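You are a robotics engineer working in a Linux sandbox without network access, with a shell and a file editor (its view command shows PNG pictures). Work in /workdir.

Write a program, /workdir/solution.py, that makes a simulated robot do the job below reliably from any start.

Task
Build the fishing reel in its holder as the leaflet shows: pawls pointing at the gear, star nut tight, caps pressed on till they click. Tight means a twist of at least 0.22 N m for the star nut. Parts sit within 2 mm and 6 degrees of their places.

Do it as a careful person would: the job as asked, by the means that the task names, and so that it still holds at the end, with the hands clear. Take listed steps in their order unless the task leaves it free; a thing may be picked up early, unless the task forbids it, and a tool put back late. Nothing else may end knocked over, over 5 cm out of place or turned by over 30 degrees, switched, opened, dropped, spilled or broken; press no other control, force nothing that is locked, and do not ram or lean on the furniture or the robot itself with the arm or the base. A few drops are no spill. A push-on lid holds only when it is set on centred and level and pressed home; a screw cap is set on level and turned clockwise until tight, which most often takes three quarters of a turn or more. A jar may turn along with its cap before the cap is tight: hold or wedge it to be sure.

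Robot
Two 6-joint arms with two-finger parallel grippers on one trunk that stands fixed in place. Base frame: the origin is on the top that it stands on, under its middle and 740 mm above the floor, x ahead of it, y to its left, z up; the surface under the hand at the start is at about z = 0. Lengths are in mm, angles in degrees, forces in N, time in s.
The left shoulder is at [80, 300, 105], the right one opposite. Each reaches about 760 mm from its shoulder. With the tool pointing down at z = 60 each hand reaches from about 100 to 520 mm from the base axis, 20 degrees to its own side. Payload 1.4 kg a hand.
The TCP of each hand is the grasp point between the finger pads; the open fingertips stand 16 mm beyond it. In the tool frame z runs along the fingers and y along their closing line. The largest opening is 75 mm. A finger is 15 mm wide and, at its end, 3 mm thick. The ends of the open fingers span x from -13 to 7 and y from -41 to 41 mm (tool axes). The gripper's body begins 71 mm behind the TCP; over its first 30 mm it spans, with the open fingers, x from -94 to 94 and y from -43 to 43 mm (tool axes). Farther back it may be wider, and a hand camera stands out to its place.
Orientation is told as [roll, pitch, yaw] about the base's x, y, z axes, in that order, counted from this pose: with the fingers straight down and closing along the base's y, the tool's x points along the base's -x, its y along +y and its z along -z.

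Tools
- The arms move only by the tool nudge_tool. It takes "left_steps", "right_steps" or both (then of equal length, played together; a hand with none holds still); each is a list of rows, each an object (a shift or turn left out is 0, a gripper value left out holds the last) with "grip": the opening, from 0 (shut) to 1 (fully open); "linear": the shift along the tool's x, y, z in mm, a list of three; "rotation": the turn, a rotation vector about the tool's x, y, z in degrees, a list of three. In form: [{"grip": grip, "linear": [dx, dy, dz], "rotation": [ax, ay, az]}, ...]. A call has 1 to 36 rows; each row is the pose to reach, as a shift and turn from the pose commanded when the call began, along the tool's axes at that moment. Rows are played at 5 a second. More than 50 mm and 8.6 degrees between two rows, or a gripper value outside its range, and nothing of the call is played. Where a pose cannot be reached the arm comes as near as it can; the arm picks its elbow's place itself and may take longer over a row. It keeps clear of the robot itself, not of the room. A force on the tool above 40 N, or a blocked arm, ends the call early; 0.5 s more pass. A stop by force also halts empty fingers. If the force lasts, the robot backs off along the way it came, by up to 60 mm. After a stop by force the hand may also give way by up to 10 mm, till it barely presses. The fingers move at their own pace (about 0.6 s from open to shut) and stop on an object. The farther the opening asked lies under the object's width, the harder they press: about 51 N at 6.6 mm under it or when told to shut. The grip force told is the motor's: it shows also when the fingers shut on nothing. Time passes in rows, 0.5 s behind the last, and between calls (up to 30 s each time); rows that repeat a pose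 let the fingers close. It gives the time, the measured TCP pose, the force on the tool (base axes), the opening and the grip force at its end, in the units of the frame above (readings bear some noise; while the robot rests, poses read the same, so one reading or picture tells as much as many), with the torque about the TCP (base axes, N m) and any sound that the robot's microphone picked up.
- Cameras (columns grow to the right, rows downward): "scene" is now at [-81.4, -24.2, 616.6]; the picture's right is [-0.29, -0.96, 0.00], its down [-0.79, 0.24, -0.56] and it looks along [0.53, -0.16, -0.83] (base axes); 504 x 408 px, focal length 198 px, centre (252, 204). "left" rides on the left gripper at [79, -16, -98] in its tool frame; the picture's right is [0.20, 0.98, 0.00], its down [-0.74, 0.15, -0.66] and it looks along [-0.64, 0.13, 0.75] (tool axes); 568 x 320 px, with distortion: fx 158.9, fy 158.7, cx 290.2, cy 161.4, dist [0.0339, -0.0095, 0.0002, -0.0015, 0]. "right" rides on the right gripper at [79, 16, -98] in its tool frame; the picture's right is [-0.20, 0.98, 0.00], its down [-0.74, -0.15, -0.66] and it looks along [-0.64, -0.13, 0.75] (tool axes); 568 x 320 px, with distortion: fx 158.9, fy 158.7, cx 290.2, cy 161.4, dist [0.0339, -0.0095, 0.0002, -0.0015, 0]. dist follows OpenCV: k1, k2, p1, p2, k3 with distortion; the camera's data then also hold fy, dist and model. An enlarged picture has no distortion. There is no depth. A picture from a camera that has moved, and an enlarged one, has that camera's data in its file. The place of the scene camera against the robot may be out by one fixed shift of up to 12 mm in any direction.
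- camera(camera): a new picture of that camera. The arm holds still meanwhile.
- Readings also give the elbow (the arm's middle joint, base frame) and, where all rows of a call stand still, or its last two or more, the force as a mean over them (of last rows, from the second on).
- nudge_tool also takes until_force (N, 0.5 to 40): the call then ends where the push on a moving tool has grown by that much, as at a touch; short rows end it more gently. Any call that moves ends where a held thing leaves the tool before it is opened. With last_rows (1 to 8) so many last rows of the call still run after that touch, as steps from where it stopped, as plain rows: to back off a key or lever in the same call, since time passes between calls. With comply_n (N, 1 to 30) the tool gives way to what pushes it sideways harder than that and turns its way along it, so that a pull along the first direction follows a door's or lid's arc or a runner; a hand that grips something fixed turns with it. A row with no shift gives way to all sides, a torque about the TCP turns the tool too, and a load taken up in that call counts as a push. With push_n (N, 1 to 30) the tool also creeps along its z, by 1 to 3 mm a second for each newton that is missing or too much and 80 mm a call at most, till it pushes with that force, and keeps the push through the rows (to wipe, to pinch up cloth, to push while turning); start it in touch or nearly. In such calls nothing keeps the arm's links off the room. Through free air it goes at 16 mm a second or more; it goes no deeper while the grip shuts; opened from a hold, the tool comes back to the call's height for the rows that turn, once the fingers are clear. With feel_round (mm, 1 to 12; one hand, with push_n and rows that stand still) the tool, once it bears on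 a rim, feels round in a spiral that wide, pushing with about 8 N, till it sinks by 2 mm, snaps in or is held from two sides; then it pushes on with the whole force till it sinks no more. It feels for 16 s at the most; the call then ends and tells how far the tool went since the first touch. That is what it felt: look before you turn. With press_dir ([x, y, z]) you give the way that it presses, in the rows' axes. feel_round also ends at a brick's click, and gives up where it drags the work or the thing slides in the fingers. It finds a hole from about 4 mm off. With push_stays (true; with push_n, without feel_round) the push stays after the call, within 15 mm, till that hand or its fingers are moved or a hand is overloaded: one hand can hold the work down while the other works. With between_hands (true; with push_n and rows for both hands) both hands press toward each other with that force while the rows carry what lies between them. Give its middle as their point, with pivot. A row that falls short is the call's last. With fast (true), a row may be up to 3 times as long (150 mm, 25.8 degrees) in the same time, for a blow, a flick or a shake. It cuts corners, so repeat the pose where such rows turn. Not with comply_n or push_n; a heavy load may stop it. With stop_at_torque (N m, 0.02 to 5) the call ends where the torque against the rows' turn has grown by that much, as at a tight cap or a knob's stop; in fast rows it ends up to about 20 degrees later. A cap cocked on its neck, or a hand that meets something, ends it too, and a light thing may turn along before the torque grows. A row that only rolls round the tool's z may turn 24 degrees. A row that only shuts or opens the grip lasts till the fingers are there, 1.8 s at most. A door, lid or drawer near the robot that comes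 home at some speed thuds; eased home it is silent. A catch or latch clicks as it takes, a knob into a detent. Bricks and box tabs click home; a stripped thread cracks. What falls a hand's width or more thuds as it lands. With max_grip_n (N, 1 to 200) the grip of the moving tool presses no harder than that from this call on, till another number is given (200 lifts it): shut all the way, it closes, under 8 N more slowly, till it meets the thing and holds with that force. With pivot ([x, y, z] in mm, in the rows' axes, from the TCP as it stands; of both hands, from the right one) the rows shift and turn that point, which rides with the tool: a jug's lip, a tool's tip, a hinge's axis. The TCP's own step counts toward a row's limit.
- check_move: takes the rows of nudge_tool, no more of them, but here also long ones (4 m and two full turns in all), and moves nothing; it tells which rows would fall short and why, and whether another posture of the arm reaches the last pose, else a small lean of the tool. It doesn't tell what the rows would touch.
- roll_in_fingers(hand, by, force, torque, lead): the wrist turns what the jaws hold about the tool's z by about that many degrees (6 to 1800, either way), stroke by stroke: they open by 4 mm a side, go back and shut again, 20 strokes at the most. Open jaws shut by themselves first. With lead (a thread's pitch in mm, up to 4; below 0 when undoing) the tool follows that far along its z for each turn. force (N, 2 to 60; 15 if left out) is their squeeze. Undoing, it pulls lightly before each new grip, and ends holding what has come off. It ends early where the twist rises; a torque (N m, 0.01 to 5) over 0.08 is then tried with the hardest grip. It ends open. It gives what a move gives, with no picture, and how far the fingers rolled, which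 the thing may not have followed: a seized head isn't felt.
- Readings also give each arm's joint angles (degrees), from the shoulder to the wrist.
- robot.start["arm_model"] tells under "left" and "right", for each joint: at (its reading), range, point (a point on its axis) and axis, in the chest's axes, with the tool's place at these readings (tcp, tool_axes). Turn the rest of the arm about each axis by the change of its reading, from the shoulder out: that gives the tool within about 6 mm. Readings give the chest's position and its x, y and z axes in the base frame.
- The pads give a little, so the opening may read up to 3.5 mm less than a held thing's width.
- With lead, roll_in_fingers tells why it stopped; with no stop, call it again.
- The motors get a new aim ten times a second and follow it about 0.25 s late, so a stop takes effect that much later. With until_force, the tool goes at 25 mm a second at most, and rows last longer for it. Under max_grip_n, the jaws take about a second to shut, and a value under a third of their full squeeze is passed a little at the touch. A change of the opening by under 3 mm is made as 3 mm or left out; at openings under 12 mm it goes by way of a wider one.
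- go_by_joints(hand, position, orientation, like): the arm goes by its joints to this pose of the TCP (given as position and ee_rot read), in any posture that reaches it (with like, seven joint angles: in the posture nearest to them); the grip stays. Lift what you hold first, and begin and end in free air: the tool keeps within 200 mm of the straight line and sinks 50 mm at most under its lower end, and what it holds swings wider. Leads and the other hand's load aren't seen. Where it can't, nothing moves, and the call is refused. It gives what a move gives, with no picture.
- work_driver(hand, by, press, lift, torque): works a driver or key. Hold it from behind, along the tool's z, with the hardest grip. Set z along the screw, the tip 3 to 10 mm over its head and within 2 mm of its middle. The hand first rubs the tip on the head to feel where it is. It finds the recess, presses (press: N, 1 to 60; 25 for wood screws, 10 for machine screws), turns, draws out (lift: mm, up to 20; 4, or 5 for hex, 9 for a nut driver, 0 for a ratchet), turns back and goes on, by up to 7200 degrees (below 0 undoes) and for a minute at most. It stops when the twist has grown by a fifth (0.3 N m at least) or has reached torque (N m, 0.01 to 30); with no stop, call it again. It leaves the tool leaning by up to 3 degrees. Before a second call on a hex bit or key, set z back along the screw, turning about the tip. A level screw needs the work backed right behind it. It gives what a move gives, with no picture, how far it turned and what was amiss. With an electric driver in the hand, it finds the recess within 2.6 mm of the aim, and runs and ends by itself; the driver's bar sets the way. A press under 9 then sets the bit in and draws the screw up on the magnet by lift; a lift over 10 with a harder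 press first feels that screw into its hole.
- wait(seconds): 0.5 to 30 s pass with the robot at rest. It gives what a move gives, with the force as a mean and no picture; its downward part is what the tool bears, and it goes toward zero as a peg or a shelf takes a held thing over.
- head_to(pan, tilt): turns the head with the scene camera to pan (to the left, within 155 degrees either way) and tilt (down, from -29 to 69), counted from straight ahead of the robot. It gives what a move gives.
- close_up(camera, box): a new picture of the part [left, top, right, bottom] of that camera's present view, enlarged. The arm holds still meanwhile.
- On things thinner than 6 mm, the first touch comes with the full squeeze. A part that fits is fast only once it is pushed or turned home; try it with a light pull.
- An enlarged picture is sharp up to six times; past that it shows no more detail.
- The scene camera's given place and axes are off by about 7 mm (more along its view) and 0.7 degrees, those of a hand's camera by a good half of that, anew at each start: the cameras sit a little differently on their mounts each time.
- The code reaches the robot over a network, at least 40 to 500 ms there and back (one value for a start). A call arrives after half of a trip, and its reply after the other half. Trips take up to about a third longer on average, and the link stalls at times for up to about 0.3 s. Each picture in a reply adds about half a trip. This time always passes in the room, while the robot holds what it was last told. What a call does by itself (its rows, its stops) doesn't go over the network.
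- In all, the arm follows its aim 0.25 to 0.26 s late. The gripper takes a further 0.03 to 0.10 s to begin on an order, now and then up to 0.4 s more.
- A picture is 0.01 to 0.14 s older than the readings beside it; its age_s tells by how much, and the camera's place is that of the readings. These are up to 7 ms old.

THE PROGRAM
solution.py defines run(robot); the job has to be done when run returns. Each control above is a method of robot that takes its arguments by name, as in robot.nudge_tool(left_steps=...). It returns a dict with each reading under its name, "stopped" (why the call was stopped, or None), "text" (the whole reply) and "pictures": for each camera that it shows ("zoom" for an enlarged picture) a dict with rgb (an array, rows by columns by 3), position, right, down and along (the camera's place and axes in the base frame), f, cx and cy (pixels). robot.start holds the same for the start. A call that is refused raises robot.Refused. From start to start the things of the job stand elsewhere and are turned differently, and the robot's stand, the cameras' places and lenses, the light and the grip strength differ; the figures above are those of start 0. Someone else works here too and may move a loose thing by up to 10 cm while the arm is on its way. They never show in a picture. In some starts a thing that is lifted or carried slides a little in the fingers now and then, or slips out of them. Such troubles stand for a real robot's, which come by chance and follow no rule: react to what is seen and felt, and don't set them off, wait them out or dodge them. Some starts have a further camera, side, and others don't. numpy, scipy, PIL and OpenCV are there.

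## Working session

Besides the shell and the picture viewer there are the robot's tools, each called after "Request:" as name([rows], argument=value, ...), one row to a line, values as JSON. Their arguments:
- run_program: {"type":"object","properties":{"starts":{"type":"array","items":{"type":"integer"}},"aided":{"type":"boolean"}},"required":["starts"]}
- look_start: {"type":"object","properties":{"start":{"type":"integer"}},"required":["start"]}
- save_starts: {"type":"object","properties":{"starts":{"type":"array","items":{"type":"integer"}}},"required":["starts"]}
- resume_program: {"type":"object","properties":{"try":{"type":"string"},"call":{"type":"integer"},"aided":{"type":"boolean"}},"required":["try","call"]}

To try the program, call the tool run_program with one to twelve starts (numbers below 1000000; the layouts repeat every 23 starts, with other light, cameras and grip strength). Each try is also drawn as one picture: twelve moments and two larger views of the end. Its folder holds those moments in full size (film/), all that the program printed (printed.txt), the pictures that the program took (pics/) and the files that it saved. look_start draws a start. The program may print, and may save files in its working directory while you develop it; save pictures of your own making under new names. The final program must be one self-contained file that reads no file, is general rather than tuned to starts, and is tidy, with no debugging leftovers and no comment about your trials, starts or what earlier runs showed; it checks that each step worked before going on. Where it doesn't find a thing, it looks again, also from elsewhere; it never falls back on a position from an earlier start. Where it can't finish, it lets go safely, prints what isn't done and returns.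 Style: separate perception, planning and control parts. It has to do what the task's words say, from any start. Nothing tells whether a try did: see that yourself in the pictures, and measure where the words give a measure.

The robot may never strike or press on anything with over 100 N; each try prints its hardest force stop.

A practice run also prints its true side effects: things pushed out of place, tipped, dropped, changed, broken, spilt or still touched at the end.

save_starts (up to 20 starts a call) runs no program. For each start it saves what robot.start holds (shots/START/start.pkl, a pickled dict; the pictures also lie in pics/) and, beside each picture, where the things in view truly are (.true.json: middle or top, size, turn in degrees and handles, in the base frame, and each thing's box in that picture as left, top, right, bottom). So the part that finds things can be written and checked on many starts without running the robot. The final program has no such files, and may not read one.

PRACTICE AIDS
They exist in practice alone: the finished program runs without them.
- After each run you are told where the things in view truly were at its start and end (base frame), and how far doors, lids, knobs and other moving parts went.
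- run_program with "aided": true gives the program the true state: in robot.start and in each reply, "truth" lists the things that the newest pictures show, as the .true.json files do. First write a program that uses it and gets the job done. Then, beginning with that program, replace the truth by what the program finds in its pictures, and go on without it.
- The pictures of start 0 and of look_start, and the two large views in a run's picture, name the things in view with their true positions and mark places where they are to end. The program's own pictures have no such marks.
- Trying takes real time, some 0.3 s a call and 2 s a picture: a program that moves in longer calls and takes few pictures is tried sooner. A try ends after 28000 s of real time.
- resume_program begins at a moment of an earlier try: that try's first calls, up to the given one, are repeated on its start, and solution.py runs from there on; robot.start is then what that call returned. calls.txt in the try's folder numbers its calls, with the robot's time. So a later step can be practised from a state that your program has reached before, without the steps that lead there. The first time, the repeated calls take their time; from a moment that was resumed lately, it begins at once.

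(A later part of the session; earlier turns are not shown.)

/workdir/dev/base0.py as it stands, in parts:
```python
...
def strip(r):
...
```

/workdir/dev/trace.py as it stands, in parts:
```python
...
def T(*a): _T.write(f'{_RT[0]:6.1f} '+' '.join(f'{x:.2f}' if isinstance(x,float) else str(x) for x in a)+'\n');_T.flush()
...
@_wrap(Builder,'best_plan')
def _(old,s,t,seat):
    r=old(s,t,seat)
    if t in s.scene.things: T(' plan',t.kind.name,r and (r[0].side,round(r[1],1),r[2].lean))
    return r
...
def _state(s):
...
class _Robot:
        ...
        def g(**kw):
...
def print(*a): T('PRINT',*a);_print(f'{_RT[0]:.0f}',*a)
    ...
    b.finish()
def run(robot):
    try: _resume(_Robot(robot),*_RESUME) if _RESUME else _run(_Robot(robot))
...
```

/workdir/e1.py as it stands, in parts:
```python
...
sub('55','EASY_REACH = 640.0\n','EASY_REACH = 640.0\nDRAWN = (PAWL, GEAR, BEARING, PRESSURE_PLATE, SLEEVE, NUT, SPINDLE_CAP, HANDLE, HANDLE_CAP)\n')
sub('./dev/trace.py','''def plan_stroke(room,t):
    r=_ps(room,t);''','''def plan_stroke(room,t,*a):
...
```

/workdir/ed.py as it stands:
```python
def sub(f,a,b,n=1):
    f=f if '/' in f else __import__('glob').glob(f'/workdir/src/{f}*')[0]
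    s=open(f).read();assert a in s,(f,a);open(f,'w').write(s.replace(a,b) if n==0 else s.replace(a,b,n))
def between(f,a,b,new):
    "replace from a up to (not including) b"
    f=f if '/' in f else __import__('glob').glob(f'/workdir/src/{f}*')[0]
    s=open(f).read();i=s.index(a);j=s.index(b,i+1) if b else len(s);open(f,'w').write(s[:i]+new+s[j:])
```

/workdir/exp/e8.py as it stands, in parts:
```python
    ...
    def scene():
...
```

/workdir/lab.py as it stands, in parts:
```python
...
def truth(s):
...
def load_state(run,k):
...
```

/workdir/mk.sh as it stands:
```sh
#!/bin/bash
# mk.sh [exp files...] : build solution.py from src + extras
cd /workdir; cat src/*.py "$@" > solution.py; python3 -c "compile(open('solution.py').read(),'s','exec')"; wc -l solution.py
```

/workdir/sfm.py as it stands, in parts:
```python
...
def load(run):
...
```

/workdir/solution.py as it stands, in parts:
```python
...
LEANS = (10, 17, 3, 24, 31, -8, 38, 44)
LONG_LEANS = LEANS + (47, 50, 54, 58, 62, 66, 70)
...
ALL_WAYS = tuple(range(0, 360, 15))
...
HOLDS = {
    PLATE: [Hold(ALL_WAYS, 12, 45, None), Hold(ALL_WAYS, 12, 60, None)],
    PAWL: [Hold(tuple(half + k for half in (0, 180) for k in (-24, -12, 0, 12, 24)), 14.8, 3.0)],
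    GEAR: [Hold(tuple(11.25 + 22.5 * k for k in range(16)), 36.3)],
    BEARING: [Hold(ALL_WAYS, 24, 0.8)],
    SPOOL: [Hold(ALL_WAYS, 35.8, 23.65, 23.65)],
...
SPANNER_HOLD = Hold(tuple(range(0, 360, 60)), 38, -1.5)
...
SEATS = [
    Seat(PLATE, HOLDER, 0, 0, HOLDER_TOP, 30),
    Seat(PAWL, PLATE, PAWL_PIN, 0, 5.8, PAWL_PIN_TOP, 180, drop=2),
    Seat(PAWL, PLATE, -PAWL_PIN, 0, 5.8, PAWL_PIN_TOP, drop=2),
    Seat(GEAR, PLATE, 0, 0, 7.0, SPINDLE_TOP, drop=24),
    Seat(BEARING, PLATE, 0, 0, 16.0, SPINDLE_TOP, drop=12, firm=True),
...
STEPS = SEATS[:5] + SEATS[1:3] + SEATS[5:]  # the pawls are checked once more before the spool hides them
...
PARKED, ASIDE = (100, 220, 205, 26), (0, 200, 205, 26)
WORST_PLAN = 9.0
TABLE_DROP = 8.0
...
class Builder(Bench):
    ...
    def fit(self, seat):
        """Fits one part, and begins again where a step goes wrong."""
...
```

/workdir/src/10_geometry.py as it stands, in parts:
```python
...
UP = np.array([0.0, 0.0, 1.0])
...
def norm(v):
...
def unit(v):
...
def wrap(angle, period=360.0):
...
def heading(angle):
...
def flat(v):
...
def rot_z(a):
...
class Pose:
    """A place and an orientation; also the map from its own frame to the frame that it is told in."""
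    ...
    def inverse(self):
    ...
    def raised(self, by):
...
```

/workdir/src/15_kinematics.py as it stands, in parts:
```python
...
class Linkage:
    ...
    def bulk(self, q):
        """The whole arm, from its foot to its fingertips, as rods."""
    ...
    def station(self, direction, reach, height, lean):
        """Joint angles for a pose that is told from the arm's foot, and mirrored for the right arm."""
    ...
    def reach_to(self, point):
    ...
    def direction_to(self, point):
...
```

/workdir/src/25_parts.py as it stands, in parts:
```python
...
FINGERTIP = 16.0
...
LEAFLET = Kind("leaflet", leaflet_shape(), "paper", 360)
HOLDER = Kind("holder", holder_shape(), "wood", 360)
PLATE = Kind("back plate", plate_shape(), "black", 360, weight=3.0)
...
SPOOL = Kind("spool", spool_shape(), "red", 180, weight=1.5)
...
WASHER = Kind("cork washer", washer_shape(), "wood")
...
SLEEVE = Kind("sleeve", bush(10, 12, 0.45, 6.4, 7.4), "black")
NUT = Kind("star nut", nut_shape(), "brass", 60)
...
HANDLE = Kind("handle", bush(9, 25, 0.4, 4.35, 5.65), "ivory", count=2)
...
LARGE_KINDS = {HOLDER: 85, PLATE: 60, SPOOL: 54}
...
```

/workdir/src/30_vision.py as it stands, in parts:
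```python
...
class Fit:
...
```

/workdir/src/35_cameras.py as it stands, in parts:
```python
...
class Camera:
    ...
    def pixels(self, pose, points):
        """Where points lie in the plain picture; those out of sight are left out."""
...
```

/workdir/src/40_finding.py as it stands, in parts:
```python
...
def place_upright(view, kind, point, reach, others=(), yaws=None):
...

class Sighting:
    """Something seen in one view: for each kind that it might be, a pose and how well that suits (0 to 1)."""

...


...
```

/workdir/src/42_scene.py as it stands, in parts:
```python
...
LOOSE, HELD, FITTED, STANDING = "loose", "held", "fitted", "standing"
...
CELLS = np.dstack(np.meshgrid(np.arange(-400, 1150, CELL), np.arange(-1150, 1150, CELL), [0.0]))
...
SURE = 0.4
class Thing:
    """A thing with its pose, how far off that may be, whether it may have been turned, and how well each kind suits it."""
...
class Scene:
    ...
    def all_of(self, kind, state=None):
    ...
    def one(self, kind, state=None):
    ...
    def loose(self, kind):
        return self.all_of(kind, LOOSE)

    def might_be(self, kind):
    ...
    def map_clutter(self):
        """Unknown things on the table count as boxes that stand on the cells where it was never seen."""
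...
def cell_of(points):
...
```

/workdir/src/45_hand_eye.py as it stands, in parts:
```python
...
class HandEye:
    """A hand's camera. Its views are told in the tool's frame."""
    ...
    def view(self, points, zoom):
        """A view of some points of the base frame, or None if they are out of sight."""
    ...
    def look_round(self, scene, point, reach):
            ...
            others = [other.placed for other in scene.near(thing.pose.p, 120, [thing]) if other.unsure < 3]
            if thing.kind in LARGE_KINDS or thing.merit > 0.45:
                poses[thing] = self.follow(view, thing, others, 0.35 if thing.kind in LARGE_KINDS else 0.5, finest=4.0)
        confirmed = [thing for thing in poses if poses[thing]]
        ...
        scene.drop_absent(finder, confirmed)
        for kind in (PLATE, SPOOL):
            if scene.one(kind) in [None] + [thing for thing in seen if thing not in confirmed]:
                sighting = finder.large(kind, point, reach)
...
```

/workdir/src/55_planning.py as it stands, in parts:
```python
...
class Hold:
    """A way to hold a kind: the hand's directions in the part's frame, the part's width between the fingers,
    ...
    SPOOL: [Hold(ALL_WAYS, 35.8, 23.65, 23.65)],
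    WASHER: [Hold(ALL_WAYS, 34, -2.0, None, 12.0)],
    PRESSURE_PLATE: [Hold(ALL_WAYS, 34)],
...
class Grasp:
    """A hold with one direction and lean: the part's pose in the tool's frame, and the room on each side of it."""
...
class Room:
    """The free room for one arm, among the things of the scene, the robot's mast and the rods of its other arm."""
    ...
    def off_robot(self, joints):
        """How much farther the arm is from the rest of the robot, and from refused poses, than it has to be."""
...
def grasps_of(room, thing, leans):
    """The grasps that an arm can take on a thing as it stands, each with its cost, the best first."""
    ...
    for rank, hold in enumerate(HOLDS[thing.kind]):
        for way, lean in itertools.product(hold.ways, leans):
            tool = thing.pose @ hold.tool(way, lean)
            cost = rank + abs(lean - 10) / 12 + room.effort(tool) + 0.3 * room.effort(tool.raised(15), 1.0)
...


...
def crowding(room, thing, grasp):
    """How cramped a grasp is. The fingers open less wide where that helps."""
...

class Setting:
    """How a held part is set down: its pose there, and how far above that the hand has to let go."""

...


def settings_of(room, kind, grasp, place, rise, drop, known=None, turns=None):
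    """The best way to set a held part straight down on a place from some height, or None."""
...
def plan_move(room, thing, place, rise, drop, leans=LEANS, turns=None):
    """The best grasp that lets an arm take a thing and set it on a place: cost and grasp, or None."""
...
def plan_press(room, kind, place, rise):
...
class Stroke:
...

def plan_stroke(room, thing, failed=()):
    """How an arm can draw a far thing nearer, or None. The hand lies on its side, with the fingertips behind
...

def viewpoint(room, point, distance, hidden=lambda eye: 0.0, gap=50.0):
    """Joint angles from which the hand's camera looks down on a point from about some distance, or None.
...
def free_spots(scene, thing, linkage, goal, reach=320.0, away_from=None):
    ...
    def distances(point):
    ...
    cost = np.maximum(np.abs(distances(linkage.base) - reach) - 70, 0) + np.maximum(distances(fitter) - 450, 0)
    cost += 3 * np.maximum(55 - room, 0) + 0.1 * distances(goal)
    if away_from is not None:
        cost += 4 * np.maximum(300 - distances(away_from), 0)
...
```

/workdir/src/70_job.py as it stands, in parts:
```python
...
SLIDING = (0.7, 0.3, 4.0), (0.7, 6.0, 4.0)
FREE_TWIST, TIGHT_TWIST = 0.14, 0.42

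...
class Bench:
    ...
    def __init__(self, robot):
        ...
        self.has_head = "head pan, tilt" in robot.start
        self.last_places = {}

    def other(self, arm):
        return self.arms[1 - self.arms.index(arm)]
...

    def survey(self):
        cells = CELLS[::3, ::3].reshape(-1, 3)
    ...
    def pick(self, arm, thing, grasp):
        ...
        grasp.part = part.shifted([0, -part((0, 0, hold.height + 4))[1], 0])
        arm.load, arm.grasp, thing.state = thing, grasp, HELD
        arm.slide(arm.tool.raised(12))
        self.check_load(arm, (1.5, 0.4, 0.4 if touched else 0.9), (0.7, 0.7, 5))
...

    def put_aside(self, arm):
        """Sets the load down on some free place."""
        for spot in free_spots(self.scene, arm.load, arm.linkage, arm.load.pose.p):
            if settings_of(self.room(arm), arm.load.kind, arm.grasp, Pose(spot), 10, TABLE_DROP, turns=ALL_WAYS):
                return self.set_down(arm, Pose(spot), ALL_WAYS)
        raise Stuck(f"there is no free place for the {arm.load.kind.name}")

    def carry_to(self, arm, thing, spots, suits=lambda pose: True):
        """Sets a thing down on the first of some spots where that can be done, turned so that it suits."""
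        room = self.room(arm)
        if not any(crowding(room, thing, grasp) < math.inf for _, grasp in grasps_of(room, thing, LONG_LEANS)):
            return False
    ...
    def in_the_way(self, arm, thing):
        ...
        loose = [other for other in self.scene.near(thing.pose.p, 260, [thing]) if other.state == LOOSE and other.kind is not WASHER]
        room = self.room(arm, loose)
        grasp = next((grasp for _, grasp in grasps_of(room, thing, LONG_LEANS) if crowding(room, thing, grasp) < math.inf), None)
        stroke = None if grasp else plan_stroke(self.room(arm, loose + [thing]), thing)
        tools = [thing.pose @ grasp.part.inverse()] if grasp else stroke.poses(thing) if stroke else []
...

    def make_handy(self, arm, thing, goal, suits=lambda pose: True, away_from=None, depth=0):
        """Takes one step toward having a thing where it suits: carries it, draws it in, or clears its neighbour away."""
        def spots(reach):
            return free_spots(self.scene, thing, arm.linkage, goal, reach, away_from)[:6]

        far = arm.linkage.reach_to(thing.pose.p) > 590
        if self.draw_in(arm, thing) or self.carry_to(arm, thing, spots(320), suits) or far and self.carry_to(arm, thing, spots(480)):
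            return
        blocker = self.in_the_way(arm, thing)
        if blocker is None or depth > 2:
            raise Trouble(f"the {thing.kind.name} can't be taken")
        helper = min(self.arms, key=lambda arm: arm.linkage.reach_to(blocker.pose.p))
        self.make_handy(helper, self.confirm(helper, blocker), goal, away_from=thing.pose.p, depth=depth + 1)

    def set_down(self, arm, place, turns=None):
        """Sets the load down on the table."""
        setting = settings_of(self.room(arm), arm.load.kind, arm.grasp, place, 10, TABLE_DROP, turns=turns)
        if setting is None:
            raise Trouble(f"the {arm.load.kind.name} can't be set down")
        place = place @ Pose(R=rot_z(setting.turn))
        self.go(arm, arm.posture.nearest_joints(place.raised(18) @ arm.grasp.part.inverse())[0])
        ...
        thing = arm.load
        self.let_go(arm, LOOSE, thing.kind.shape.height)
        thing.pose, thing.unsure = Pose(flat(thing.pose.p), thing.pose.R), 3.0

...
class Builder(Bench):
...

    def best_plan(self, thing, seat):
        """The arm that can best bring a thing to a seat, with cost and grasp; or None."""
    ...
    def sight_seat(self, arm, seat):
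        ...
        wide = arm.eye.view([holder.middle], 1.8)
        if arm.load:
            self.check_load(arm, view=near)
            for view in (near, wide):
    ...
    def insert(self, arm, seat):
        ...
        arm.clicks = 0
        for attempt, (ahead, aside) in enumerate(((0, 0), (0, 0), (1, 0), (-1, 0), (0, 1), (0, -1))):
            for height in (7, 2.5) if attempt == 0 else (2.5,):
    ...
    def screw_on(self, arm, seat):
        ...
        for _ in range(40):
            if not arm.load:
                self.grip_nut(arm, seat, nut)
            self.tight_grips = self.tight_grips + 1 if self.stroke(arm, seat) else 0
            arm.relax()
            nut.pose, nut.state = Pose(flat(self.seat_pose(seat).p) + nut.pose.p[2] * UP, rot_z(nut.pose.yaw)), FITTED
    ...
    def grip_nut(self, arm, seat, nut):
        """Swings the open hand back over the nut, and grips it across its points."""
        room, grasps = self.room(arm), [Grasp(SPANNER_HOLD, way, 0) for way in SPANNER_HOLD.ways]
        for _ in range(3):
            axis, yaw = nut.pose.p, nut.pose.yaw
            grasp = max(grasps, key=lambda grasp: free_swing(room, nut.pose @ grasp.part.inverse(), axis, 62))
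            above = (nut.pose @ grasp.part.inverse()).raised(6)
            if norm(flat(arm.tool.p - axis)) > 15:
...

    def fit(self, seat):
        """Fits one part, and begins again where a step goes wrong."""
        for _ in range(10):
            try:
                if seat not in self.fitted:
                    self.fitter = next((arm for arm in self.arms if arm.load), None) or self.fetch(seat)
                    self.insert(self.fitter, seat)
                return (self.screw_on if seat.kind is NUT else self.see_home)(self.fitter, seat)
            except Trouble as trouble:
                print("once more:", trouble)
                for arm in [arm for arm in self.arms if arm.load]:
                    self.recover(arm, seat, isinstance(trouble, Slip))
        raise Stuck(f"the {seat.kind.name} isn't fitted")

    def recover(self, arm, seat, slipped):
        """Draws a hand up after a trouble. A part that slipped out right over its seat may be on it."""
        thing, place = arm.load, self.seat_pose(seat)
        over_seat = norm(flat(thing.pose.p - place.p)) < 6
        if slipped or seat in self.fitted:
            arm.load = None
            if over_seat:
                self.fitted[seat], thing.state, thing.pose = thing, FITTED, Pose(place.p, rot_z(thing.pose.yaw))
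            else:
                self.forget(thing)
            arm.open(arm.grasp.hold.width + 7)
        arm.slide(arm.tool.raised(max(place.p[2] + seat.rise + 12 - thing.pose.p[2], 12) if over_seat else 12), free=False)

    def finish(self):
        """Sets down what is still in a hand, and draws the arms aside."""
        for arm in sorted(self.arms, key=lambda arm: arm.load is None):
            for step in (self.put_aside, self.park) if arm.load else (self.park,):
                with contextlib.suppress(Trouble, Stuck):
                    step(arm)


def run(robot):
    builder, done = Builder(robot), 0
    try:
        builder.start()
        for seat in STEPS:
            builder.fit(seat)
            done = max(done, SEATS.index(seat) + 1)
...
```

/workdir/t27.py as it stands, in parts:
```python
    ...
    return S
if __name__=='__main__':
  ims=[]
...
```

```bash
cd /workdir && python3 - <<'EOF'
from ed import *
sub('42','''        return self.all_of(kind, LOOSE)
''','''        return [thing for thing in self.all_of(kind) if thing.state in (LOOSE, STANDING)]
''')
sub('45','''            if thing.kind in LARGE_KINDS or thing.merit > 0.45:
''','''            if thing.kind in (HOLDER, PLATE) and norm(flat(thing.pose.p - point)) < 40 and not scene.one(PLATE, FITTED):
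                thing.pose = right_way_round(world, thing.kind, thing.pose, others)
            if thing.kind in LARGE_KINDS or thing.merit > 0.45:
''')
sub('45','''        for kind in (PLATE, SPOOL):
            if scene.one(kind) in [None] + [thing for thing in seen if thing not in confirmed]:''','''        for kind in LARGE_KINDS:
            if scene.one(kind) in [None] + [thing for thing in seen if thing not in confirmed and thing.state == LOOSE]:''')
sub('40','''class Sighting:''','''def right_way_round(view, kind, pose, others):
    """A thing's pose, or another one if the thing suits the view clearly better when it is turned."""
    kept, turned = (place_upright(view, kind, pose.p, 25, others, yaws) for yaws in ([pose.yaw], None))
    better = turned.score > kept.score + 0.04 and abs(wrap(turned.pose.yaw - pose.yaw)) > 8
    return Pose(flat(turned.pose.p), rot_z(turned.pose.yaw)) if better else pose


class Sighting:''')
sub('55',"    WASHER: [Hold(ALL_WAYS, 34, -2.0, None, 12.0)],","    WASHER: [Hold(ALL_WAYS, 34, -2.0, None, 12.0), Hold(ALL_WAYS, 34, force=12.0)],")
sub('55',"""        for way, lean in itertools.product(hold.ways, leans):
            tool = thing.pose""","""        for way, lean in itertools.product(hold.ways, leans if thing.pose.p[2] + hold.height > -1 else ()):
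            tool = thing.pose""")
sub('55',"0.1 * distances(goal)\n","0.1 * distances(goal) + 3 * np.maximum(170 - CELLS[..., 0], 0)\n")
# ---- job
sub('70','''        self.last_places = {}
''','''        self.last_places = {}
        self.taken_from = None
''')
sub('70','''    def survey(self):''','''    def find_holder(self):
        for _ in range(4):
            self.search(HOLDER)
            with contextlib.suppress(Trouble):
                return self.confirm(self.handiest_arm(self.scene.one(HOLDER)), self.scene.one(HOLDER))
        raise Stuck("the holder doesn't show")

    def handiest_arm(self, thing):
        """The nearer arm, unless only the other one can take a thing."""
        def can_take(arm):
            return thing.kind in HOLDS and first_grasp(self.room(arm), thing) is not None

        arms = sorted(self.arms, key=lambda arm: arm.linkage.reach_to(thing.pose.p))
        return next(filter(can_take, arms), arms[0])

    def survey(self):''')
sub('55','''class Setting:''','''def first_grasp(room, thing):
    """The best of all grasps on a thing that have room, or None."""
    return next((grasp for _, grasp in grasps_of(room, thing, LONG_LEANS) if crowding(room, thing, grasp) < math.inf), None)


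class Setting:''')
sub('70',"        if not any(crowding(room, thing, grasp) < math.inf for _, grasp in grasps_of(room, thing, LONG_LEANS)):","        if first_grasp(room, thing) is None:")
sub('70','''        room = self.room(arm, loose)
        grasp = next((grasp for _, grasp in grasps_of(room, thing, LONG_LEANS) if crowding(room, thing, grasp) < math.inf), None)
''','''        grasp = first_grasp(self.room(arm, loose), thing)
''')
sub('70',"        arm.load, arm.grasp, thing.state = thing, grasp, HELD\n        arm.slide(arm.tool.raised(12))","        arm.load, arm.grasp, thing.state, self.taken_from = thing, grasp, HELD, thing.pose.p\n        arm.slide(arm.tool.raised(12))")
between('70','    def put_aside(self','    def carry_to','''    def put_aside(self, arm):
        """Sets the load down on some free place, or where it was taken from if that is better for it."""
        spots = free_spots(self.scene, arm.load, arm.linkage, arm.load.pose.p)
        spots.insert(0 if arm.load.kind is WASHER else len(spots), self.taken_from)
        for spot in spots:
            if settings_of(self.room(arm), arm.load.kind, arm.grasp, Pose(spot), 10, TABLE_DROP, turns=ALL_WAYS):
                return self.set_down(arm, Pose(spot), ALL_WAYS)
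        raise Stuck(f"there is no free place for the {arm.load.kind.name}")

''')
between('70','    def make_handy(self','    def set_down','''    def make_handy(self, arm, thing, goal, suits=lambda pose: True, away_from=None, depth=0):
        """Takes one step toward having a thing where it suits: draws it in, carries it, or clears its neighbour away.

        Tells whether there was such a step.
        """
        def spots(reach):
            return free_spots(self.scene, thing, arm.linkage, goal, reach, away_from)[:6]

        far = arm.linkage.reach_to(thing.pose.p) > 590
        if self.draw_in(arm, thing) or self.carry_to(arm, thing, spots(320), suits) or far and self.carry_to(arm, thing, spots(480)):
            return True
        blocker = self.in_the_way(arm, thing)
        if blocker is None or depth > 2:
            return False
        helper = self.handiest_arm(blocker)
        return self.make_handy(helper, self.confirm(helper, blocker), goal, away_from=thing.pose.p, depth=depth + 1)

''')
sub('70',"thing.pose, thing.unsure = Pose(flat(thing.pose.p), thing.pose.R), 3.0","thing.pose, thing.unsure = thing.pose.raised(place.p[2] - thing.pose.p[2]), 3.0")
sub('70',"self.let_go(arm, LOOSE, thing.kind.shape.height)","self.let_go(arm, LOOSE, place.p[2] + thing.kind.shape.height)")
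between('70','    def best_plan(self','        if arm.load:\n            self.check_load(arm, view=near)','''    def best_plan(self, thing, seat, leans):
        """The arm that can best bring a thing to a seat, with cost and grasp; or None."""
        plans = [(plan_move(self.room(arm), thing, self.seat_pose(seat), seat.rise, seat.drop, leans), arm) for arm in self.arms]
        plans = [(arm, *plan) for plan, arm in plans if plan and plan[0] < WORST_PLAN]
        return min(plans, key=lambda plan: plan[1], default=None)

    def fetch(self, seat):
        """Gets a part for a seat into a hand that can fit it; a hand that leans far has to do only where no other can."""
        for leans in (UPRIGHT_LEANS, LEANS):
            for _ in range(8):
                self.search(seat.kind)
                known = self.scene.loose(seat.kind)[:seat.kind.count]
                plans = {thing: self.best_plan(thing, seat, leans) for thing in known if thing.merit > 0.8 * known[0].merit}
                thing = min(plans, key=lambda thing: plans[thing][1] if plans[thing] else WORST_PLAN)
                arm = plans[thing][0] if plans[thing] else self.handiest_arm(thing)
                thing = self.confirm(arm, thing)
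                plan = self.best_plan(thing, seat, leans)
                if plan and plan[0] is arm:
                    self.pick(arm, thing, plan[2])
                    return arm
                if not plan and not self.make_handy(arm, thing, self.seat_pose(seat).p,
                                                    lambda pose: self.best_plan(Thing(seat.kind, pose), seat, leans)):
                    break
        raise Trouble(f"the {seat.kind.name} can't be brought to its place")

    def sight_seat(self, arm, seat):
        """Looks at the load, the holder and the thing that carries the seat."""
        holder, base = self.scene.one(HOLDER), self.scene.one(seat.base)
        near = arm.eye.view(arm.tool([(0, 0, FINGERTIP)]), 4.0 if seat.kind.shape.radius < 30 else 2.0)
        views = (arm.eye.view([holder.middle - ahead * unit(flat(arm.tool.R[:, 0]))], 1.8) for ahead in (0, 60, 120))
        wide = next(filter(None, views), None)
        if wide is None:
            raise Trouble("the holder is out of sight")
''')
sub('70','''        if setting is None:
            self.put_aside(arm)
            raise Trouble(f"the {kind.name} has to be taken anew")''','''        if setting is None:
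            raise Trouble(f"the {kind.name} has to be taken anew")''')
sub('70',"enumerate(((0, 0), (0, 0), (1, 0), (-1, 0), (0, 1), (0, -1))):","enumerate(SEEKING):")
sub('70',"FREE_TWIST, TIGHT","SEEKING = (0, 0), (0, 0), (1.3, 0), (-1.3, 0), (0, 1.3), (0, -1.3), (2.6, 0), (-2.6, 0)\nFREE_TWIST, TIGHT")
sub('70','''            if not arm.load:
                self.grip_nut(arm, seat, nut)
''','''            if not arm.load:
                arm = self.fitter = max(self.arms, key=lambda one: spanner_grasp(self.room(one), nut)[0] + 40 * (one is arm))
                self.grip_nut(arm, seat, nut)
''')
sub('70','''        room, grasps = self.room(arm), [Grasp(SPANNER_HOLD, way, 0) for way in SPANNER_HOLD.ways]
        for _ in range(3):
            axis, yaw = nut.pose.p, nut.pose.yaw
            grasp = max(grasps, key=lambda grasp: free_swing(room, nut.pose @ grasp.part.inverse(), axis, 62))
''','''        for _ in range(3):
            axis, yaw = nut.pose.p, nut.pose.yaw
            grasp = spanner_grasp(self.room(arm), nut)[1]
''')
sub('55','''def viewpoint(''','''def spanner_grasp(room, nut):
    """The grasp from which a hand can turn the nut farthest: that angle, and the grasp."""
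    grasps = [Grasp(SPANNER_HOLD, way, 0) for way in SPANNER_HOLD.ways]
    swings = [(free_swing(room, nut.pose @ grasp.part.inverse(), nut.pose.p, 62), grasp) for grasp in grasps]
    return max(swings, key=lambda swing: swing[0])


def viewpoint(''')
between('70','    def fit(self','def run(robot)','''    def fit(self, seat):
        """Fits one part, and begins again where a step goes wrong."""
        slipped = False
        for arm in self.arms:
            arm.posture.shunned.clear()
        for _ in range(12):
            try:
                for arm in [arm for arm in self.arms if arm.load]:
                    self.recover(arm, seat, slipped)
                if seat not in self.fitted:
                    self.fitter = self.fetch(seat)
                    self.insert(self.fitter, seat)
                return (self.screw_on if seat.kind is NUT else self.see_home)(self.fitter, seat)
            except Trouble as trouble:
                print("Once more:", trouble)
                slipped = isinstance(trouble, Slip)
        raise Stuck(f"the {seat.kind.name} isn't fitted")

    def recover(self, arm, seat, slipped):
        """Frees a hand after a trouble. A part that slipped out right over its seat may be on it."""
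        thing, place = arm.load, self.seat_pose(seat)
        over_seat = thing.kind is seat.kind and norm(flat(thing.pose.p - place.p)) < 6
        if slipped or seat in self.fitted:
            arm.load = None
            if over_seat:
                self.fitted[seat], thing.state, thing.pose = thing, FITTED, Pose(place.p, rot_z(thing.pose.yaw))
            else:
                self.forget(thing)
            arm.open(arm.grasp.hold.width + 7)
        arm.slide(arm.tool.raised(max(place.p[2] + seat.rise + 12 - thing.pose.p[2], 12) if over_seat else 12), free=False)
        if arm.load:
            self.put_aside(arm)

    def finish(self):
        """Sets down what is still in a hand, right below it if nowhere else, and draws the arms aside."""
        for arm in sorted(self.arms, key=lambda arm: arm.load is None):
            for step in (self.put_aside, self.put_aside, self.put_under):
                with contextlib.suppress(Trouble, Stuck):
                    if arm.load:
                        step(arm)
            with contextlib.suppress(Trouble):
                self.park(arm)

    def put_under(self, arm):
        arm.lower(arm.tool.raised(-arm.load.pose.p[2]))
        arm.relax()
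        self.let_go(arm, LOOSE, arm.load.pose.p[2] + arm.load.kind.shape.height)


''')
sub('70','''        builder.start()
''','''        builder.start()
        builder.find_holder()
''')
sub('./dev/trace.py','''def _(old,s,t,seat):
    r=old(s,t,seat)''','''def _(old,s,t,seat,*a):
    r=old(s,t,seat,*a)''')
sub('./dev/trace.py',"(r[0].side,round(r[1],1),r[2].lean)","(r[0].side,round(float(r[1]),1),r[2].lean)")
EOF
cat > exp/survey.py <<'EOF'
def run(robot):
    b=Builder(_Robot(robot))
    try:
        b.start();b.find_holder()
        for kind in {s.kind:0 for s in SEATS}:
            T('==== SEARCH',kind.name)
            for _ in b.looks(kind):
                if sum(t.merit>=SURE for t in b.scene.loose(kind))>=kind.count: break
            else: print('missing',kind.name)
    except Exception: print(traceback.format_exc()[-600:])
    pickle.dump(_state(b),open('state0.pkl','wb'));pickle.dump(_TR,open('truth.pkl','wb'))
EOF
./mk.sh dev/trace.py exp/survey.py && python3 -c "import solution"
```

```text
2982 solution.py
```

```bash
cd /workdir && python3 - <<'EOF'
from ed import *
sub('70',"self.fitted[seat], thing.state, thing.pose = thing, FITTED, Pose(place.p, rot_z(thing.pose.yaw))","""height = np.clip(thing.pose.p[2] - place.p[2], 0, seat.rise)
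                self.fitted[seat], thing.state, thing.pose = thing, FITTED, Pose(place.p + height * UP, rot_z(thing.pose.yaw))""")
EOF
./mk.sh dev/trace.py exp/survey.py; ls runs/02[4-7]*/state0.pkl | sed 's/runs.//; s/.state0.pkl//' | tr '\n' ' '
```

```text
2983 solution.py
024_start19 024_start24 024_start28 024_start3 024_start6 024_start8 025_start24 025_start28 025_start3 025_start8 026_start0 026_start10 026_start11 026_start12 026_start14 026_start15 026_start16 026_start18 026_start20 026_start4 026_start7 026_start9 027_start0 027_start1 027_start12 027_start13 027_start15 027_start17 027_start2 027_start4 027_start5 027_start6 027_start7 027_start9 
```

Request:
run_program(starts=[21,22], aided=true)

```text
start 21: the program ran to its end; ended at 125 s after 91 calls; force stops 0; side effects: none; picture: runs/029_start21/film.png
truly, at the start (base frame, mm): reel back plate middle [190.0, -12.0, 49.0], turned -47.0 degrees; check pawl middle [136.0, 157.0, 5.0], turned -41.0 degrees; check pawl middle [352.0, 199.0, 5.0], turned 34.0 degrees; ratchet gear middle [418.0, 165.0, 5.0], turned 37.0 degrees; ball bearing middle [428.0, -100.0, 4.0], turned 149.0 degrees; line spool middle [241.0, -692.0, 29.0], turned -100.0 degrees; ball bearing middle [366.0, 3.0, 4.0], turned 59.0 degrees; cork washer middle [369.0, -374.0, 17.0], turned -84.0 degrees; pressure plate middle [436.0, -233.0, 4.0], turned -35.0 degrees; spacer sleeve middle [332.0, -278.0, 6.0], turned 47.0 degrees; reel handle middle [483.0, -543.0, 13.0], turned 64.0 degrees; reel handle middle [86.0, -588.0, 13.0], turned 176.0 degrees; line guard middle [353.0, 301.0, 21.0], turned 119.0 degrees; star nut middle [317.0, -513.0, 6.0], turned -169.0 degrees; spindle cap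 middle [318.0, -458.0, 7.0], turned -2.0 degrees; handle cap middle [329.0, 136.0, 7.0], turned -18.0 degrees
truly, at the end (base frame, mm): reel back plate middle [190.0, -12.0, 49.0], turned -47.0 degrees; check pawl middle [136.0, 157.0, 5.0], turned -41.0 degrees; check pawl middle [352.0, 199.0, 5.0], turned 34.0 degrees; ratchet gear middle [418.0, 165.0, 5.0], turned 37.0 degrees; ball bearing middle [428.0, -100.0, 4.0], turned 149.0 degrees; ball bearing middle [366.0, 3.0, 4.0], turned 59.0 degrees; cork washer middle [369.0, -374.0, 17.0], turned -84.0 degrees; spacer sleeve middle [332.0, -278.0, 6.0], turned 47.0 degrees; reel handle middle [483.0, -543.0, 13.0], turned 64.0 degrees; line guard middle [353.0, 301.0, 21.0], turned 119.0 degrees; star nut middle [317.0, -513.0, 6.0], turned -169.0 degrees; spindle cap middle [318.0, -458.0, 7.0], turned -2.0 degrees; handle cap middle [329.0, 136.0, 7.0], turned -18.0 degrees; handle cap middle [360.0, 63.0, 7.0], turned -23.0 degrees; washer rest middle [369.0, -374.0, 8.0], turned -84.0 degrees; leaflet middle [625.0, -141.0, 133.0], turned -92.0 degrees

start 22: the program ran to its end; ended at 200 s after 179 calls; force stops 0; side effects: none; picture: runs/029_start22/film.png
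truly, at the start (base frame, mm): reel back plate middle [302.0, 340.0, 49.0], turned -84.0 degrees; check pawl middle [330.0, 529.0, 5.0], turned -107.0 degrees; ratchet gear middle [363.0, 645.0, 5.0], turned 172.0 degrees; ball bearing middle [527.0, 392.0, 4.0], turned 0.0 degrees; line spool middle [132.0, 89.0, 29.0], turned 65.0 degrees; ball bearing middle [182.0, 559.0, 4.0], turned 90.0 degrees; cork washer middle [444.0, 16.0, 17.0], turned -58.0 degrees; pressure plate middle [419.0, 138.0, 4.0], turned -128.0 degrees; spacer sleeve middle [219.0, -131.0, 6.0], turned -144.0 degrees; reel handle middle [186.0, -313.0, 13.0], turned 122.0 degrees; reel handle middle [551.0, -235.0, 13.0], turned 171.0 degrees; line guard middle [209.0, 225.0, 21.0], turned -105.0 degrees; star nut middle [332.0, -81.0, 6.0], turned 111.0 degrees; spindle cap middle [337.0, -173.0, 7.0], turned -18.0 degrees; handle cap middle [484.0, 382.0, 7.0], turned -121.0 degrees; handle cap middle [483.0, 246.0, 7.0], turned -84.0 degrees
truly, at the end (base frame, mm): reel back plate middle [302.0, 340.0, 49.0], turned -84.0 degrees; check pawl middle [330.0, 529.0, 5.0], turned -107.0 degrees; ratchet gear middle [363.0, 645.0, 5.0], turned 172.0 degrees; ball bearing middle [527.0, 392.0, 4.0], turned 0.0 degrees; line spool middle [132.0, 89.0, 29.0], turned 65.0 degrees; cork washer middle [444.0, 16.0, 17.0], turned -58.0 degrees; pressure plate middle [419.0, 138.0, 4.0], turned -128.0 degrees; spacer sleeve middle [219.0, -131.0, 6.0], turned -144.0 degrees; reel handle middle [186.0, -313.0, 13.0], turned 122.0 degrees; reel handle middle [551.0, -235.0, 13.0], turned 171.0 degrees; line guard middle [209.0, 225.0, 21.0], turned -105.0 degrees; star nut middle [332.0, -81.0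, 6.0], turned 111.0 degrees; spindle cap middle [337.0, -173.0, 7.0], turned -18.0 degrees; handle cap middle [484.0, 382.0, 7.0], turned -121.0 degrees; handle cap middle [483.0, 246.0, 7.0], turned -84.0 degrees; lantern hood middle [280.0, -890.0, 18.0], turned -90.0 degrees
```

```bash
cd /workdir && cat > mock.py <<'EOF'
"""planning-only mock: python3 mock.py LAYOUT[:seed] ...  (seed>0: shove parts about)"""
import lab
from lab import *
import re,ast,traceback
G=lab.__dict__;LOG=[];ST={}
def log(*a): LOG.append(' '.join(str(x) for x in a))
def world(s,seed):
    runs=[r for r in sorted(glob.glob('runs/0[2-9][0-9]_start*/state0.pkl')) if int(r.split('start')[1].split('/')[0])%23==s]
    run=runs[-1].split('/')[1];b=load_state(run,0);T={}
    for t in truth(s): T[t['name'],tuple(t['centre'])]=t['yaw']
    sc=b.scene;keep=[t for t in sc.things if t.state==STANDING];rng=np.random.default_rng(seed*100+s)
    for kind in {x.kind:0 for x in SEATS}:
        have=[t for t in sc.all_of(kind) if t.merit>.42][:kind.count]
        for (n,c),y in T.items():
            if KINDS.get(n) is kind and len(have)<kind.count and all(norm(flat(t.pose.p-c))>40 for t in have): have.append(Thing(kind,Pose(flat(c)+(15*UP if kind is WASHER else 0),rot_z(y))))
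        while len(have)<kind.count:
            p=np.array([rng.uniform(150,600),rng.uniform(-600,600),0])
            if all(norm(flat(t.pose.p-p))>t.kind.shape.radius+45 for t in sc.things+have) and sc.bare[cell_of(p)]: have.append(Thing(kind,Pose(p,rot_z(rng.uniform(0,360)))))
        keep+=have
    for t in keep: t.merits={t.kind:1.}
    sc.things=keep
    for t in keep:
        if seed and t.state==LOOSE and t.kind is not WASHER and rng.random()<.4:
            for _ in range(20):
                p=t.pose.p+rng.uniform(30,100)*heading(rng.uniform(0,360));pose=Pose(p,rot_z(rng.uniform(0,360)));pts=pose(t.kind.shape.corners)
                if all(o.kind.shape.distances(o.pose.inverse()(pts)).min()>15 and norm(flat(o.pose.p-p))>40 for o in keep if o is not t) and sc.bare[cell_of(pts)].mean()>.8 and norm(p)>90+t.kind.shape.radius and min(a.linkage.reach_to(p) for a in b.arms)>110+t.kind.shape.radius and min(a.linkage.reach_to(p) for a in b.arms)<700: t.pose=pose;break
    sc.map_clutter()
    for a in b.arms:
        a.posture.errors=np.zeros(9);a.posture.read=a.linkage.station(*PARKED);a.aim=a.posture.read.copy()
    return b
def follow(s,path,opening=None,free=False,push=0.,**k):
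    b=ST['b'];ST['t']+=.2*len(path)+.8
    if opening is not None: s.posture.gap=opening
    o=b.other(s);room=Room(b.scene,s.posture,o.linkage.bulk(o.posture.read)) if len(path)>6 else None
    if room:
        sh,s.posture.shunned=s.posture.shunned,[];d=min(room.off_robot(q) for q in path);s.posture.shunned=sh
        if d<-4: log('  NEAR-ROBOT',round(d),s.tool.p.round())
    q=np.array(path[-1]);s.posture.read=s.aim=q
    if s.load: s.load.pose=s.tool@s.grasp.part
    return True
Arm.follow=follow
osl=Arm.slide
def slide(s,tool,*a,**k):
    r=osl(s,tool,*a,**k)
    if norm(s.tool.p-tool.p)>1.5: log('  SHORT',round(norm(s.tool.p-tool.p)),tool.p.round(),traceback.extract_stack()[-2].name)
    return r
Arm.slide=slide
Arm.relax=lambda s:None
def _open(s,g): s.posture.gap=g
Arm.open=_open
def _close(s,f): s.posture.gap=ST['w']
Arm.close=_close
Arm.touch_down=lambda s,tool,beyond=8.:(s.slide(tool.raised(-3) if s.load else tool),True)[1]
def _press(s,tool,f,beyond=3.):
    if s.load and s.load.kind is NUT: ST['turn']=0;return
    s.slide(tool);s.clicks+=1
Arm.press=_press
osw=Arm.swing
def swing(s,tool,about,angle,push=0.,**k):
    r=osw(s,tool,about,angle,push,**k)
    if s.load: ST['turn']-=angle;ST['sw']+=1
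    return r
Arm.swing=swing
Arm.twist=property(lambda s:.5 if ST['turn']>2150 else .05)
Bench.sight=lambda s,arm,t,*a,**k:True
Bench.check_load=lambda *a,**k:None
def sight_seat(s,arm,seat):
    h=s.scene.one(HOLDER)
    if not len(arm.eye.camera.pixels(arm.tool@arm.eye.mount,[h.middle])): log('  holder middle out of sight',seat.kind.name)
Builder.sight_seat=sight_seat
HandEye.look_round=lambda s,sc,p,r:sc.near(p,r)
def seated(s,kind,place,rise,others): return Fit(place,1.,100)
HandEye.seated=seated
op=Bench.pick
def pick(s,arm,t,g):
    ST['w']=g.hold.width;log(' pick',arm.side[0],t.kind.name,t.pose.p[:2].round(),'r',int(arm.linkage.reach_to(t.pose.p)),'lean',g.lean);ST['picks']+=1;ST['lean']=g.lean;return op(s,arm,t,g)
Bench.pick=pick
osd=Bench.set_down
def sd(s,arm,p,*a): log(' set_down',p.p[:2].round(),arm.load.kind.name);ST['sd'].append(arm.load.kind.name[:5]);return osd(s,arm,p,*a)
Bench.set_down=sd
oi=Builder.insert
def ins(s,arm,seat):
    if arm.grasp.lean>24: ST['hi'].append(f'{seat.kind.name}{arm.grasp.lean}')
    oi(s,arm,seat);t=s.fitted[seat]
    if seat.kind is not NUT:
        for a in (arm,):
            if plan_press(s.room(a,[t]),seat.kind,Pose(s.seat_pose(seat).p,t.pose.R),max(seat.rise-seat.kind.shape.height,seat.drop)+8) is None: log('  NO-PRESS',seat.kind.name)
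Builder.insert=ins
og=Builder.grip_nut
def gn(s,arm,*a): ST['w']=38;ST['grips']+=1;return og(s,arm,*a)
Builder.grip_nut=gn
ops=G['plan_stroke']
def ps(room,t,*a):
    r=ops(room,t,*a);log(' stroke',t.kind.name,int(room.posture.linkage.reach_to(t.pose.p)),bool(r));return r
G['plan_stroke']=ps
G['print']=lambda *a:log('  PRINT',*a)
if __name__=='__main__':
  for arg in sys.argv[1:]:
    s,seed=(list(map(int,arg.split(':')))+[0])[:2];LOG.clear();b=world(s,seed);ST.update(b=b,t=0,picks=0,sd=[],hi=[],turn=0,sw=0,grips=0);t0=time.time();res='OK'
    try:
        b.find_holder()
        for seat in STEPS: log('==',seat.kind.name);b.fit(seat)
    except (Stuck,Trouble) as e: res=f'FAIL {e}'
    except Exception: res='CRASH '+traceback.format_exc()[-700:]
    b.finish();open(f'v/mock{arg}.txt','w').write('\n'.join(LOG)+'\n')
    import collections
    odd=collections.Counter(re.sub(r'-?\d+\.?','',l).replace('[','').replace(']','').strip()[:60] for l in LOG if l.startswith('  '))
    sys.stdout.write(f"{arg} {res} holder r {[int(a.linkage.reach_to(b.scene.one(HOLDER).pose.p)) for a in b.arms]} grips {ST['grips']} down {' '.join(ST['sd'])} hi {ST['hi']} {dict(odd) or ''} cpu {time.time()-t0:.0f}\n");sys.stdout.flush()
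EOF
export OMP_NUM_THREADS=1 OPENBLAS_NUM_THREADS=1; (timeout 500 python3 mock.py 1 0 2 > v/m1.txt 2>&1 & timeout 500 python3 mock.py 13 6 12 > v/m2.txt 2>&1; wait); cat v/m1.txt v/m2.txt
```

```text
1 OK holder r [529, 256] grips 11 down pawl line  hi []  cpu 70
0 OK holder r [612, 352] grips 11 down spool cork  sleev spind handl hi []  cpu 65
2 FAIL the spool isn't fitted holder r [264, 517] grips 0 down pawl spool spool spool spool spool spool spool spool spool hi [] {'SHORT     settle': 1, 'PRINT Once more: no free way for the arm': 12} cpu 29
13 FAIL the sleeve isn't fitted holder r [324, 558] grips 0 down pawl hi [] {'SHORT     settle': 2, 'PRINT Once more: no place to look from': 12} cpu 25
6 OK holder r [290, 476] grips 11 down pawl hi []  cpu 53
12 FAIL the handle isn't fitted holder r [315, 608] grips 11 down back  pawl gear beari beari hi [] {'PRINT Once more: no place to look from': 12} cpu 57
```

```bash
cd /workdir && cat > mk_all.sh <<'EOF'
#!/bin/bash
export OMP_NUM_THREADS=1 OPENBLAS_NUM_THREADS=1
echo "$@" | tr ' ' '\n' | xargs -P2 -n1 python3 mock.py 2>&1 | sort -n | cut -c1-${W:-260}
EOF
chmod +x mk_all.sh; grep -n -B6 -A3 -m1 "no free" v/mock2.txt; grep -B4 -m1 "no place" v/mock13.txt v/mock12.txt; timeout 570 ./mk_all.sh 3 4 5 7 8 9 10 11 14 15 16 17 18 19 20 21 22
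```

```text
11- pick l gear [582. 357.] r 525 lean 17
12-== bearing
13- pick l bearing [530. 396.] r 479 lean 10
14-== pawl
15-== pawl
16-== spool
17:  PRINT Once more: no free way for the arm
18-  PRINT Once more: no free way for the arm
19-  PRINT Once more: no free way for the arm
20-  PRINT Once more: no free way for the arm
v/mock13.txt- pick l cork washer [310. -50.] r 429 lean 10
v/mock13.txt-== pressure plate
v/mock13.txt- pick l pressure plate [294.  49.] r 343 lean 10
v/mock13.txt-== sleeve
v/mock13.txt:  PRINT Once more: no place to look from
--
v/mock12.txt- pick l spindle cap [ 212. -212.] r 534 lean 17
v/mock12.txt-== handle
v/mock12.txt- pick l handle [337. -46.] r 443 lean 10
v/mock12.txt-== handle
v/mock12.txt:  PRINT Once more: no place to look from
```

```bash
cd /workdir && pkill -f mock.py; cat > mk_all.sh <<'EOF'
#!/bin/bash
export OMP_NUM_THREADS=1 OPENBLAS_NUM_THREADS=1
echo "$@" | tr ' ' '\n' | xargs -P2 -n1 python3 mock.py > v/mock_all.txt 2>&1
EOF
ls -la --time-style=full-iso v/mock*.txt | awk '{print $7,$9}' | cut -c1-8,19- | tr '\n' ' '; grep -c PRINT v/mock[0-9]*.txt | grep -v ":0" | tr '\n' ' '; cat > t73.py <<'EOF'
from mock import *
for s,kind in((2,SPOOL),(13,SLEEVE),(12,HANDLE)):
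    b=world(s,0);ST.update(b=b,t=0)
    for t in b.scene.loose(kind):
      for a in b.arms:
        room=b.room(a);g=first_grasp(room,t);v=viewpoint(room,t.middle,75)
        sys.stdout.write(f"{s} {t.pose.p.round()} {a.side} r {a.linkage.reach_to(t.pose.p):.0f} grasp {g and (g.lean,int(wrap(g.way+t.pose.yaw-a.linkage.direction_to(t.pose.p))))} view {None if v is None else (a.linkage.tool(v).p.round(),v.round())}\n")
    sys.stdout.write(str([(x.kind.name,x.pose.p.round(),round(x.pose.yaw)) for x in b.scene.things if x.kind is LEAFLET])+'\n')
EOF
python3 t73.py
```

```text
12:19:28 v/mock0.txt 12:18:23 v/mock1.txt 12:23:55 v/mock10.txt 12:24:10 v/mock11.txt 12:19:30 v/mock12.txt 12:17:39 v/mock13.txt 12:24:03 v/mock14.txt 12:28:48 v/mock15.txt 12:25:04 v/mock16.txt 12:26:16 v/mock17.txt 12:27:16 v/mock18.txt 12:28:10 v/mock19.txt 12:19:58 v/mock2.txt 12:29:05 v/mock20.txt 12:21:16 v/mock3.txt 12:21:11 v/mock4.txt 12:22:03 v/mock5.txt 12:18:32 v/mock6.txt 12:21:57 v/mock7.txt 12:23:03 v/mock8.txt 12:23:03 v/mock9.txt v/mock12.txt:12 v/mock13.txt:12 v/mock14.txt:12 v/mock15.txt:12 v/mock17.txt:12 v/mock2.txt:12 v/mock20.txt:12 v/mock3.txt:12 v/mock7.txt:12 v/mock9.txt:1 2 [-79. -99.   0.] left r 422 grasp (-8, 87) view (array([-16.,  81., 190.]), array([-109.,  -44.,  128.,   45.,    0.,   -0.]))
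2 [-79. -99.   0.] right r 244 grasp (10, 33) view (array([ -49., -117.,   95.]), array([124.,  -8., 118.,  65.,   2., -25.]))
[('leaflet', array([ 504., -106.,    0.]), -137)]
13 [   7. -219.    0.] left r 522 grasp None view (array([  36., -172.,  116.]), array([-86.,  15., 100.,  20., -26.,  24.]))
13 [   7. -219.    0.] right r 96 grasp None view None
[('leaflet', array([607., -83.,   0.]), -135)]
12 [164. 285.   0.] left r 105 grasp (-8, 38) view None
12 [164. 285.   0.] right r 594 grasp (54, 55) view (array([186., 258.,  88.]), array([ 69.,  53.,  45.,  53.,  42., -50.]))
12 [337. -46.   0.] left r 443 grasp (10, 6) view (array([315., -19.,  88.]), array([-51.,  37.,  63.,  75.,   0.,  -0.]))
12 [337. -46.   0.] right r 376 grasp (10, 2) view (array([311., -70.,  87.]), array([43., 20., 88., 66., -0., -0.]))
[('leaflet', array([571.,  -5.,   0.]), -135)]
```

```bash
cd /workdir && for s in 3 7 9 14 15 17 20; do echo "-- $s"; grep -B3 -m1 PRINT v/mock$s.txt; done; grep -h "SHORT\|NO-PRESS\|NEAR\|holder mid" v/mock[0-9]*.txt | sed -E 's/\[.*\]//' | sort | uniq -c | sort -rn | head -20; grep -h "pick" v/mock[0-9]*.txt | awk '{print $NF}' | sort -n | uniq -c | tr '\n' ' '
```

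```text
-- 3
== handle
 pick r handle [ 455. -387.] r 404 lean 10
== handle
  PRINT Once more: no place to look from
-- 7
 stroke pawl 650 True
 stroke pawl 632 True
 stroke pawl 632 True
  PRINT Once more: the pawl can't be brought to its place
-- 9
 pick l star nut [ 201. -129.] r 451 lean 10
== spindle cap
 pick l spindle cap [  33. -104.] r 404 lean 10
  PRINT Once more: no free way for the arm
-- 14
== pawl
 pick r pawl [109. -99.] r 207 lean 10
== pawl
  PRINT Once more: no place to look from
-- 15
== bearing
 stroke bearing 530 False
 stroke bearing 530 False
  PRINT Once more: the bearing can't be brought to its place
-- 17
 set_down [330.  20.] handle cap
 pick r handle cap [330.  20.] r 418 lean 10
== line guard
  PRINT Once more: no place to look from
-- 20
== handle cap
 pick r handle cap [373.  93.] r 503 lean 10
== line guard
  PRINT Once more: no place to look from
      5   SHORT 4  settle
      2   SHORT 22  settle
      2   SHORT 11  settle
      1   holder middle out of sight pawl
      1   SHORT 60  settle
      1   SHORT 3  pick
      1   SHORT 2  settle
      4 -8       1 pick      38 3     220 10      22 17      24 24      15 31      21 38       5 44       1 54       1 62       1 66 
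```

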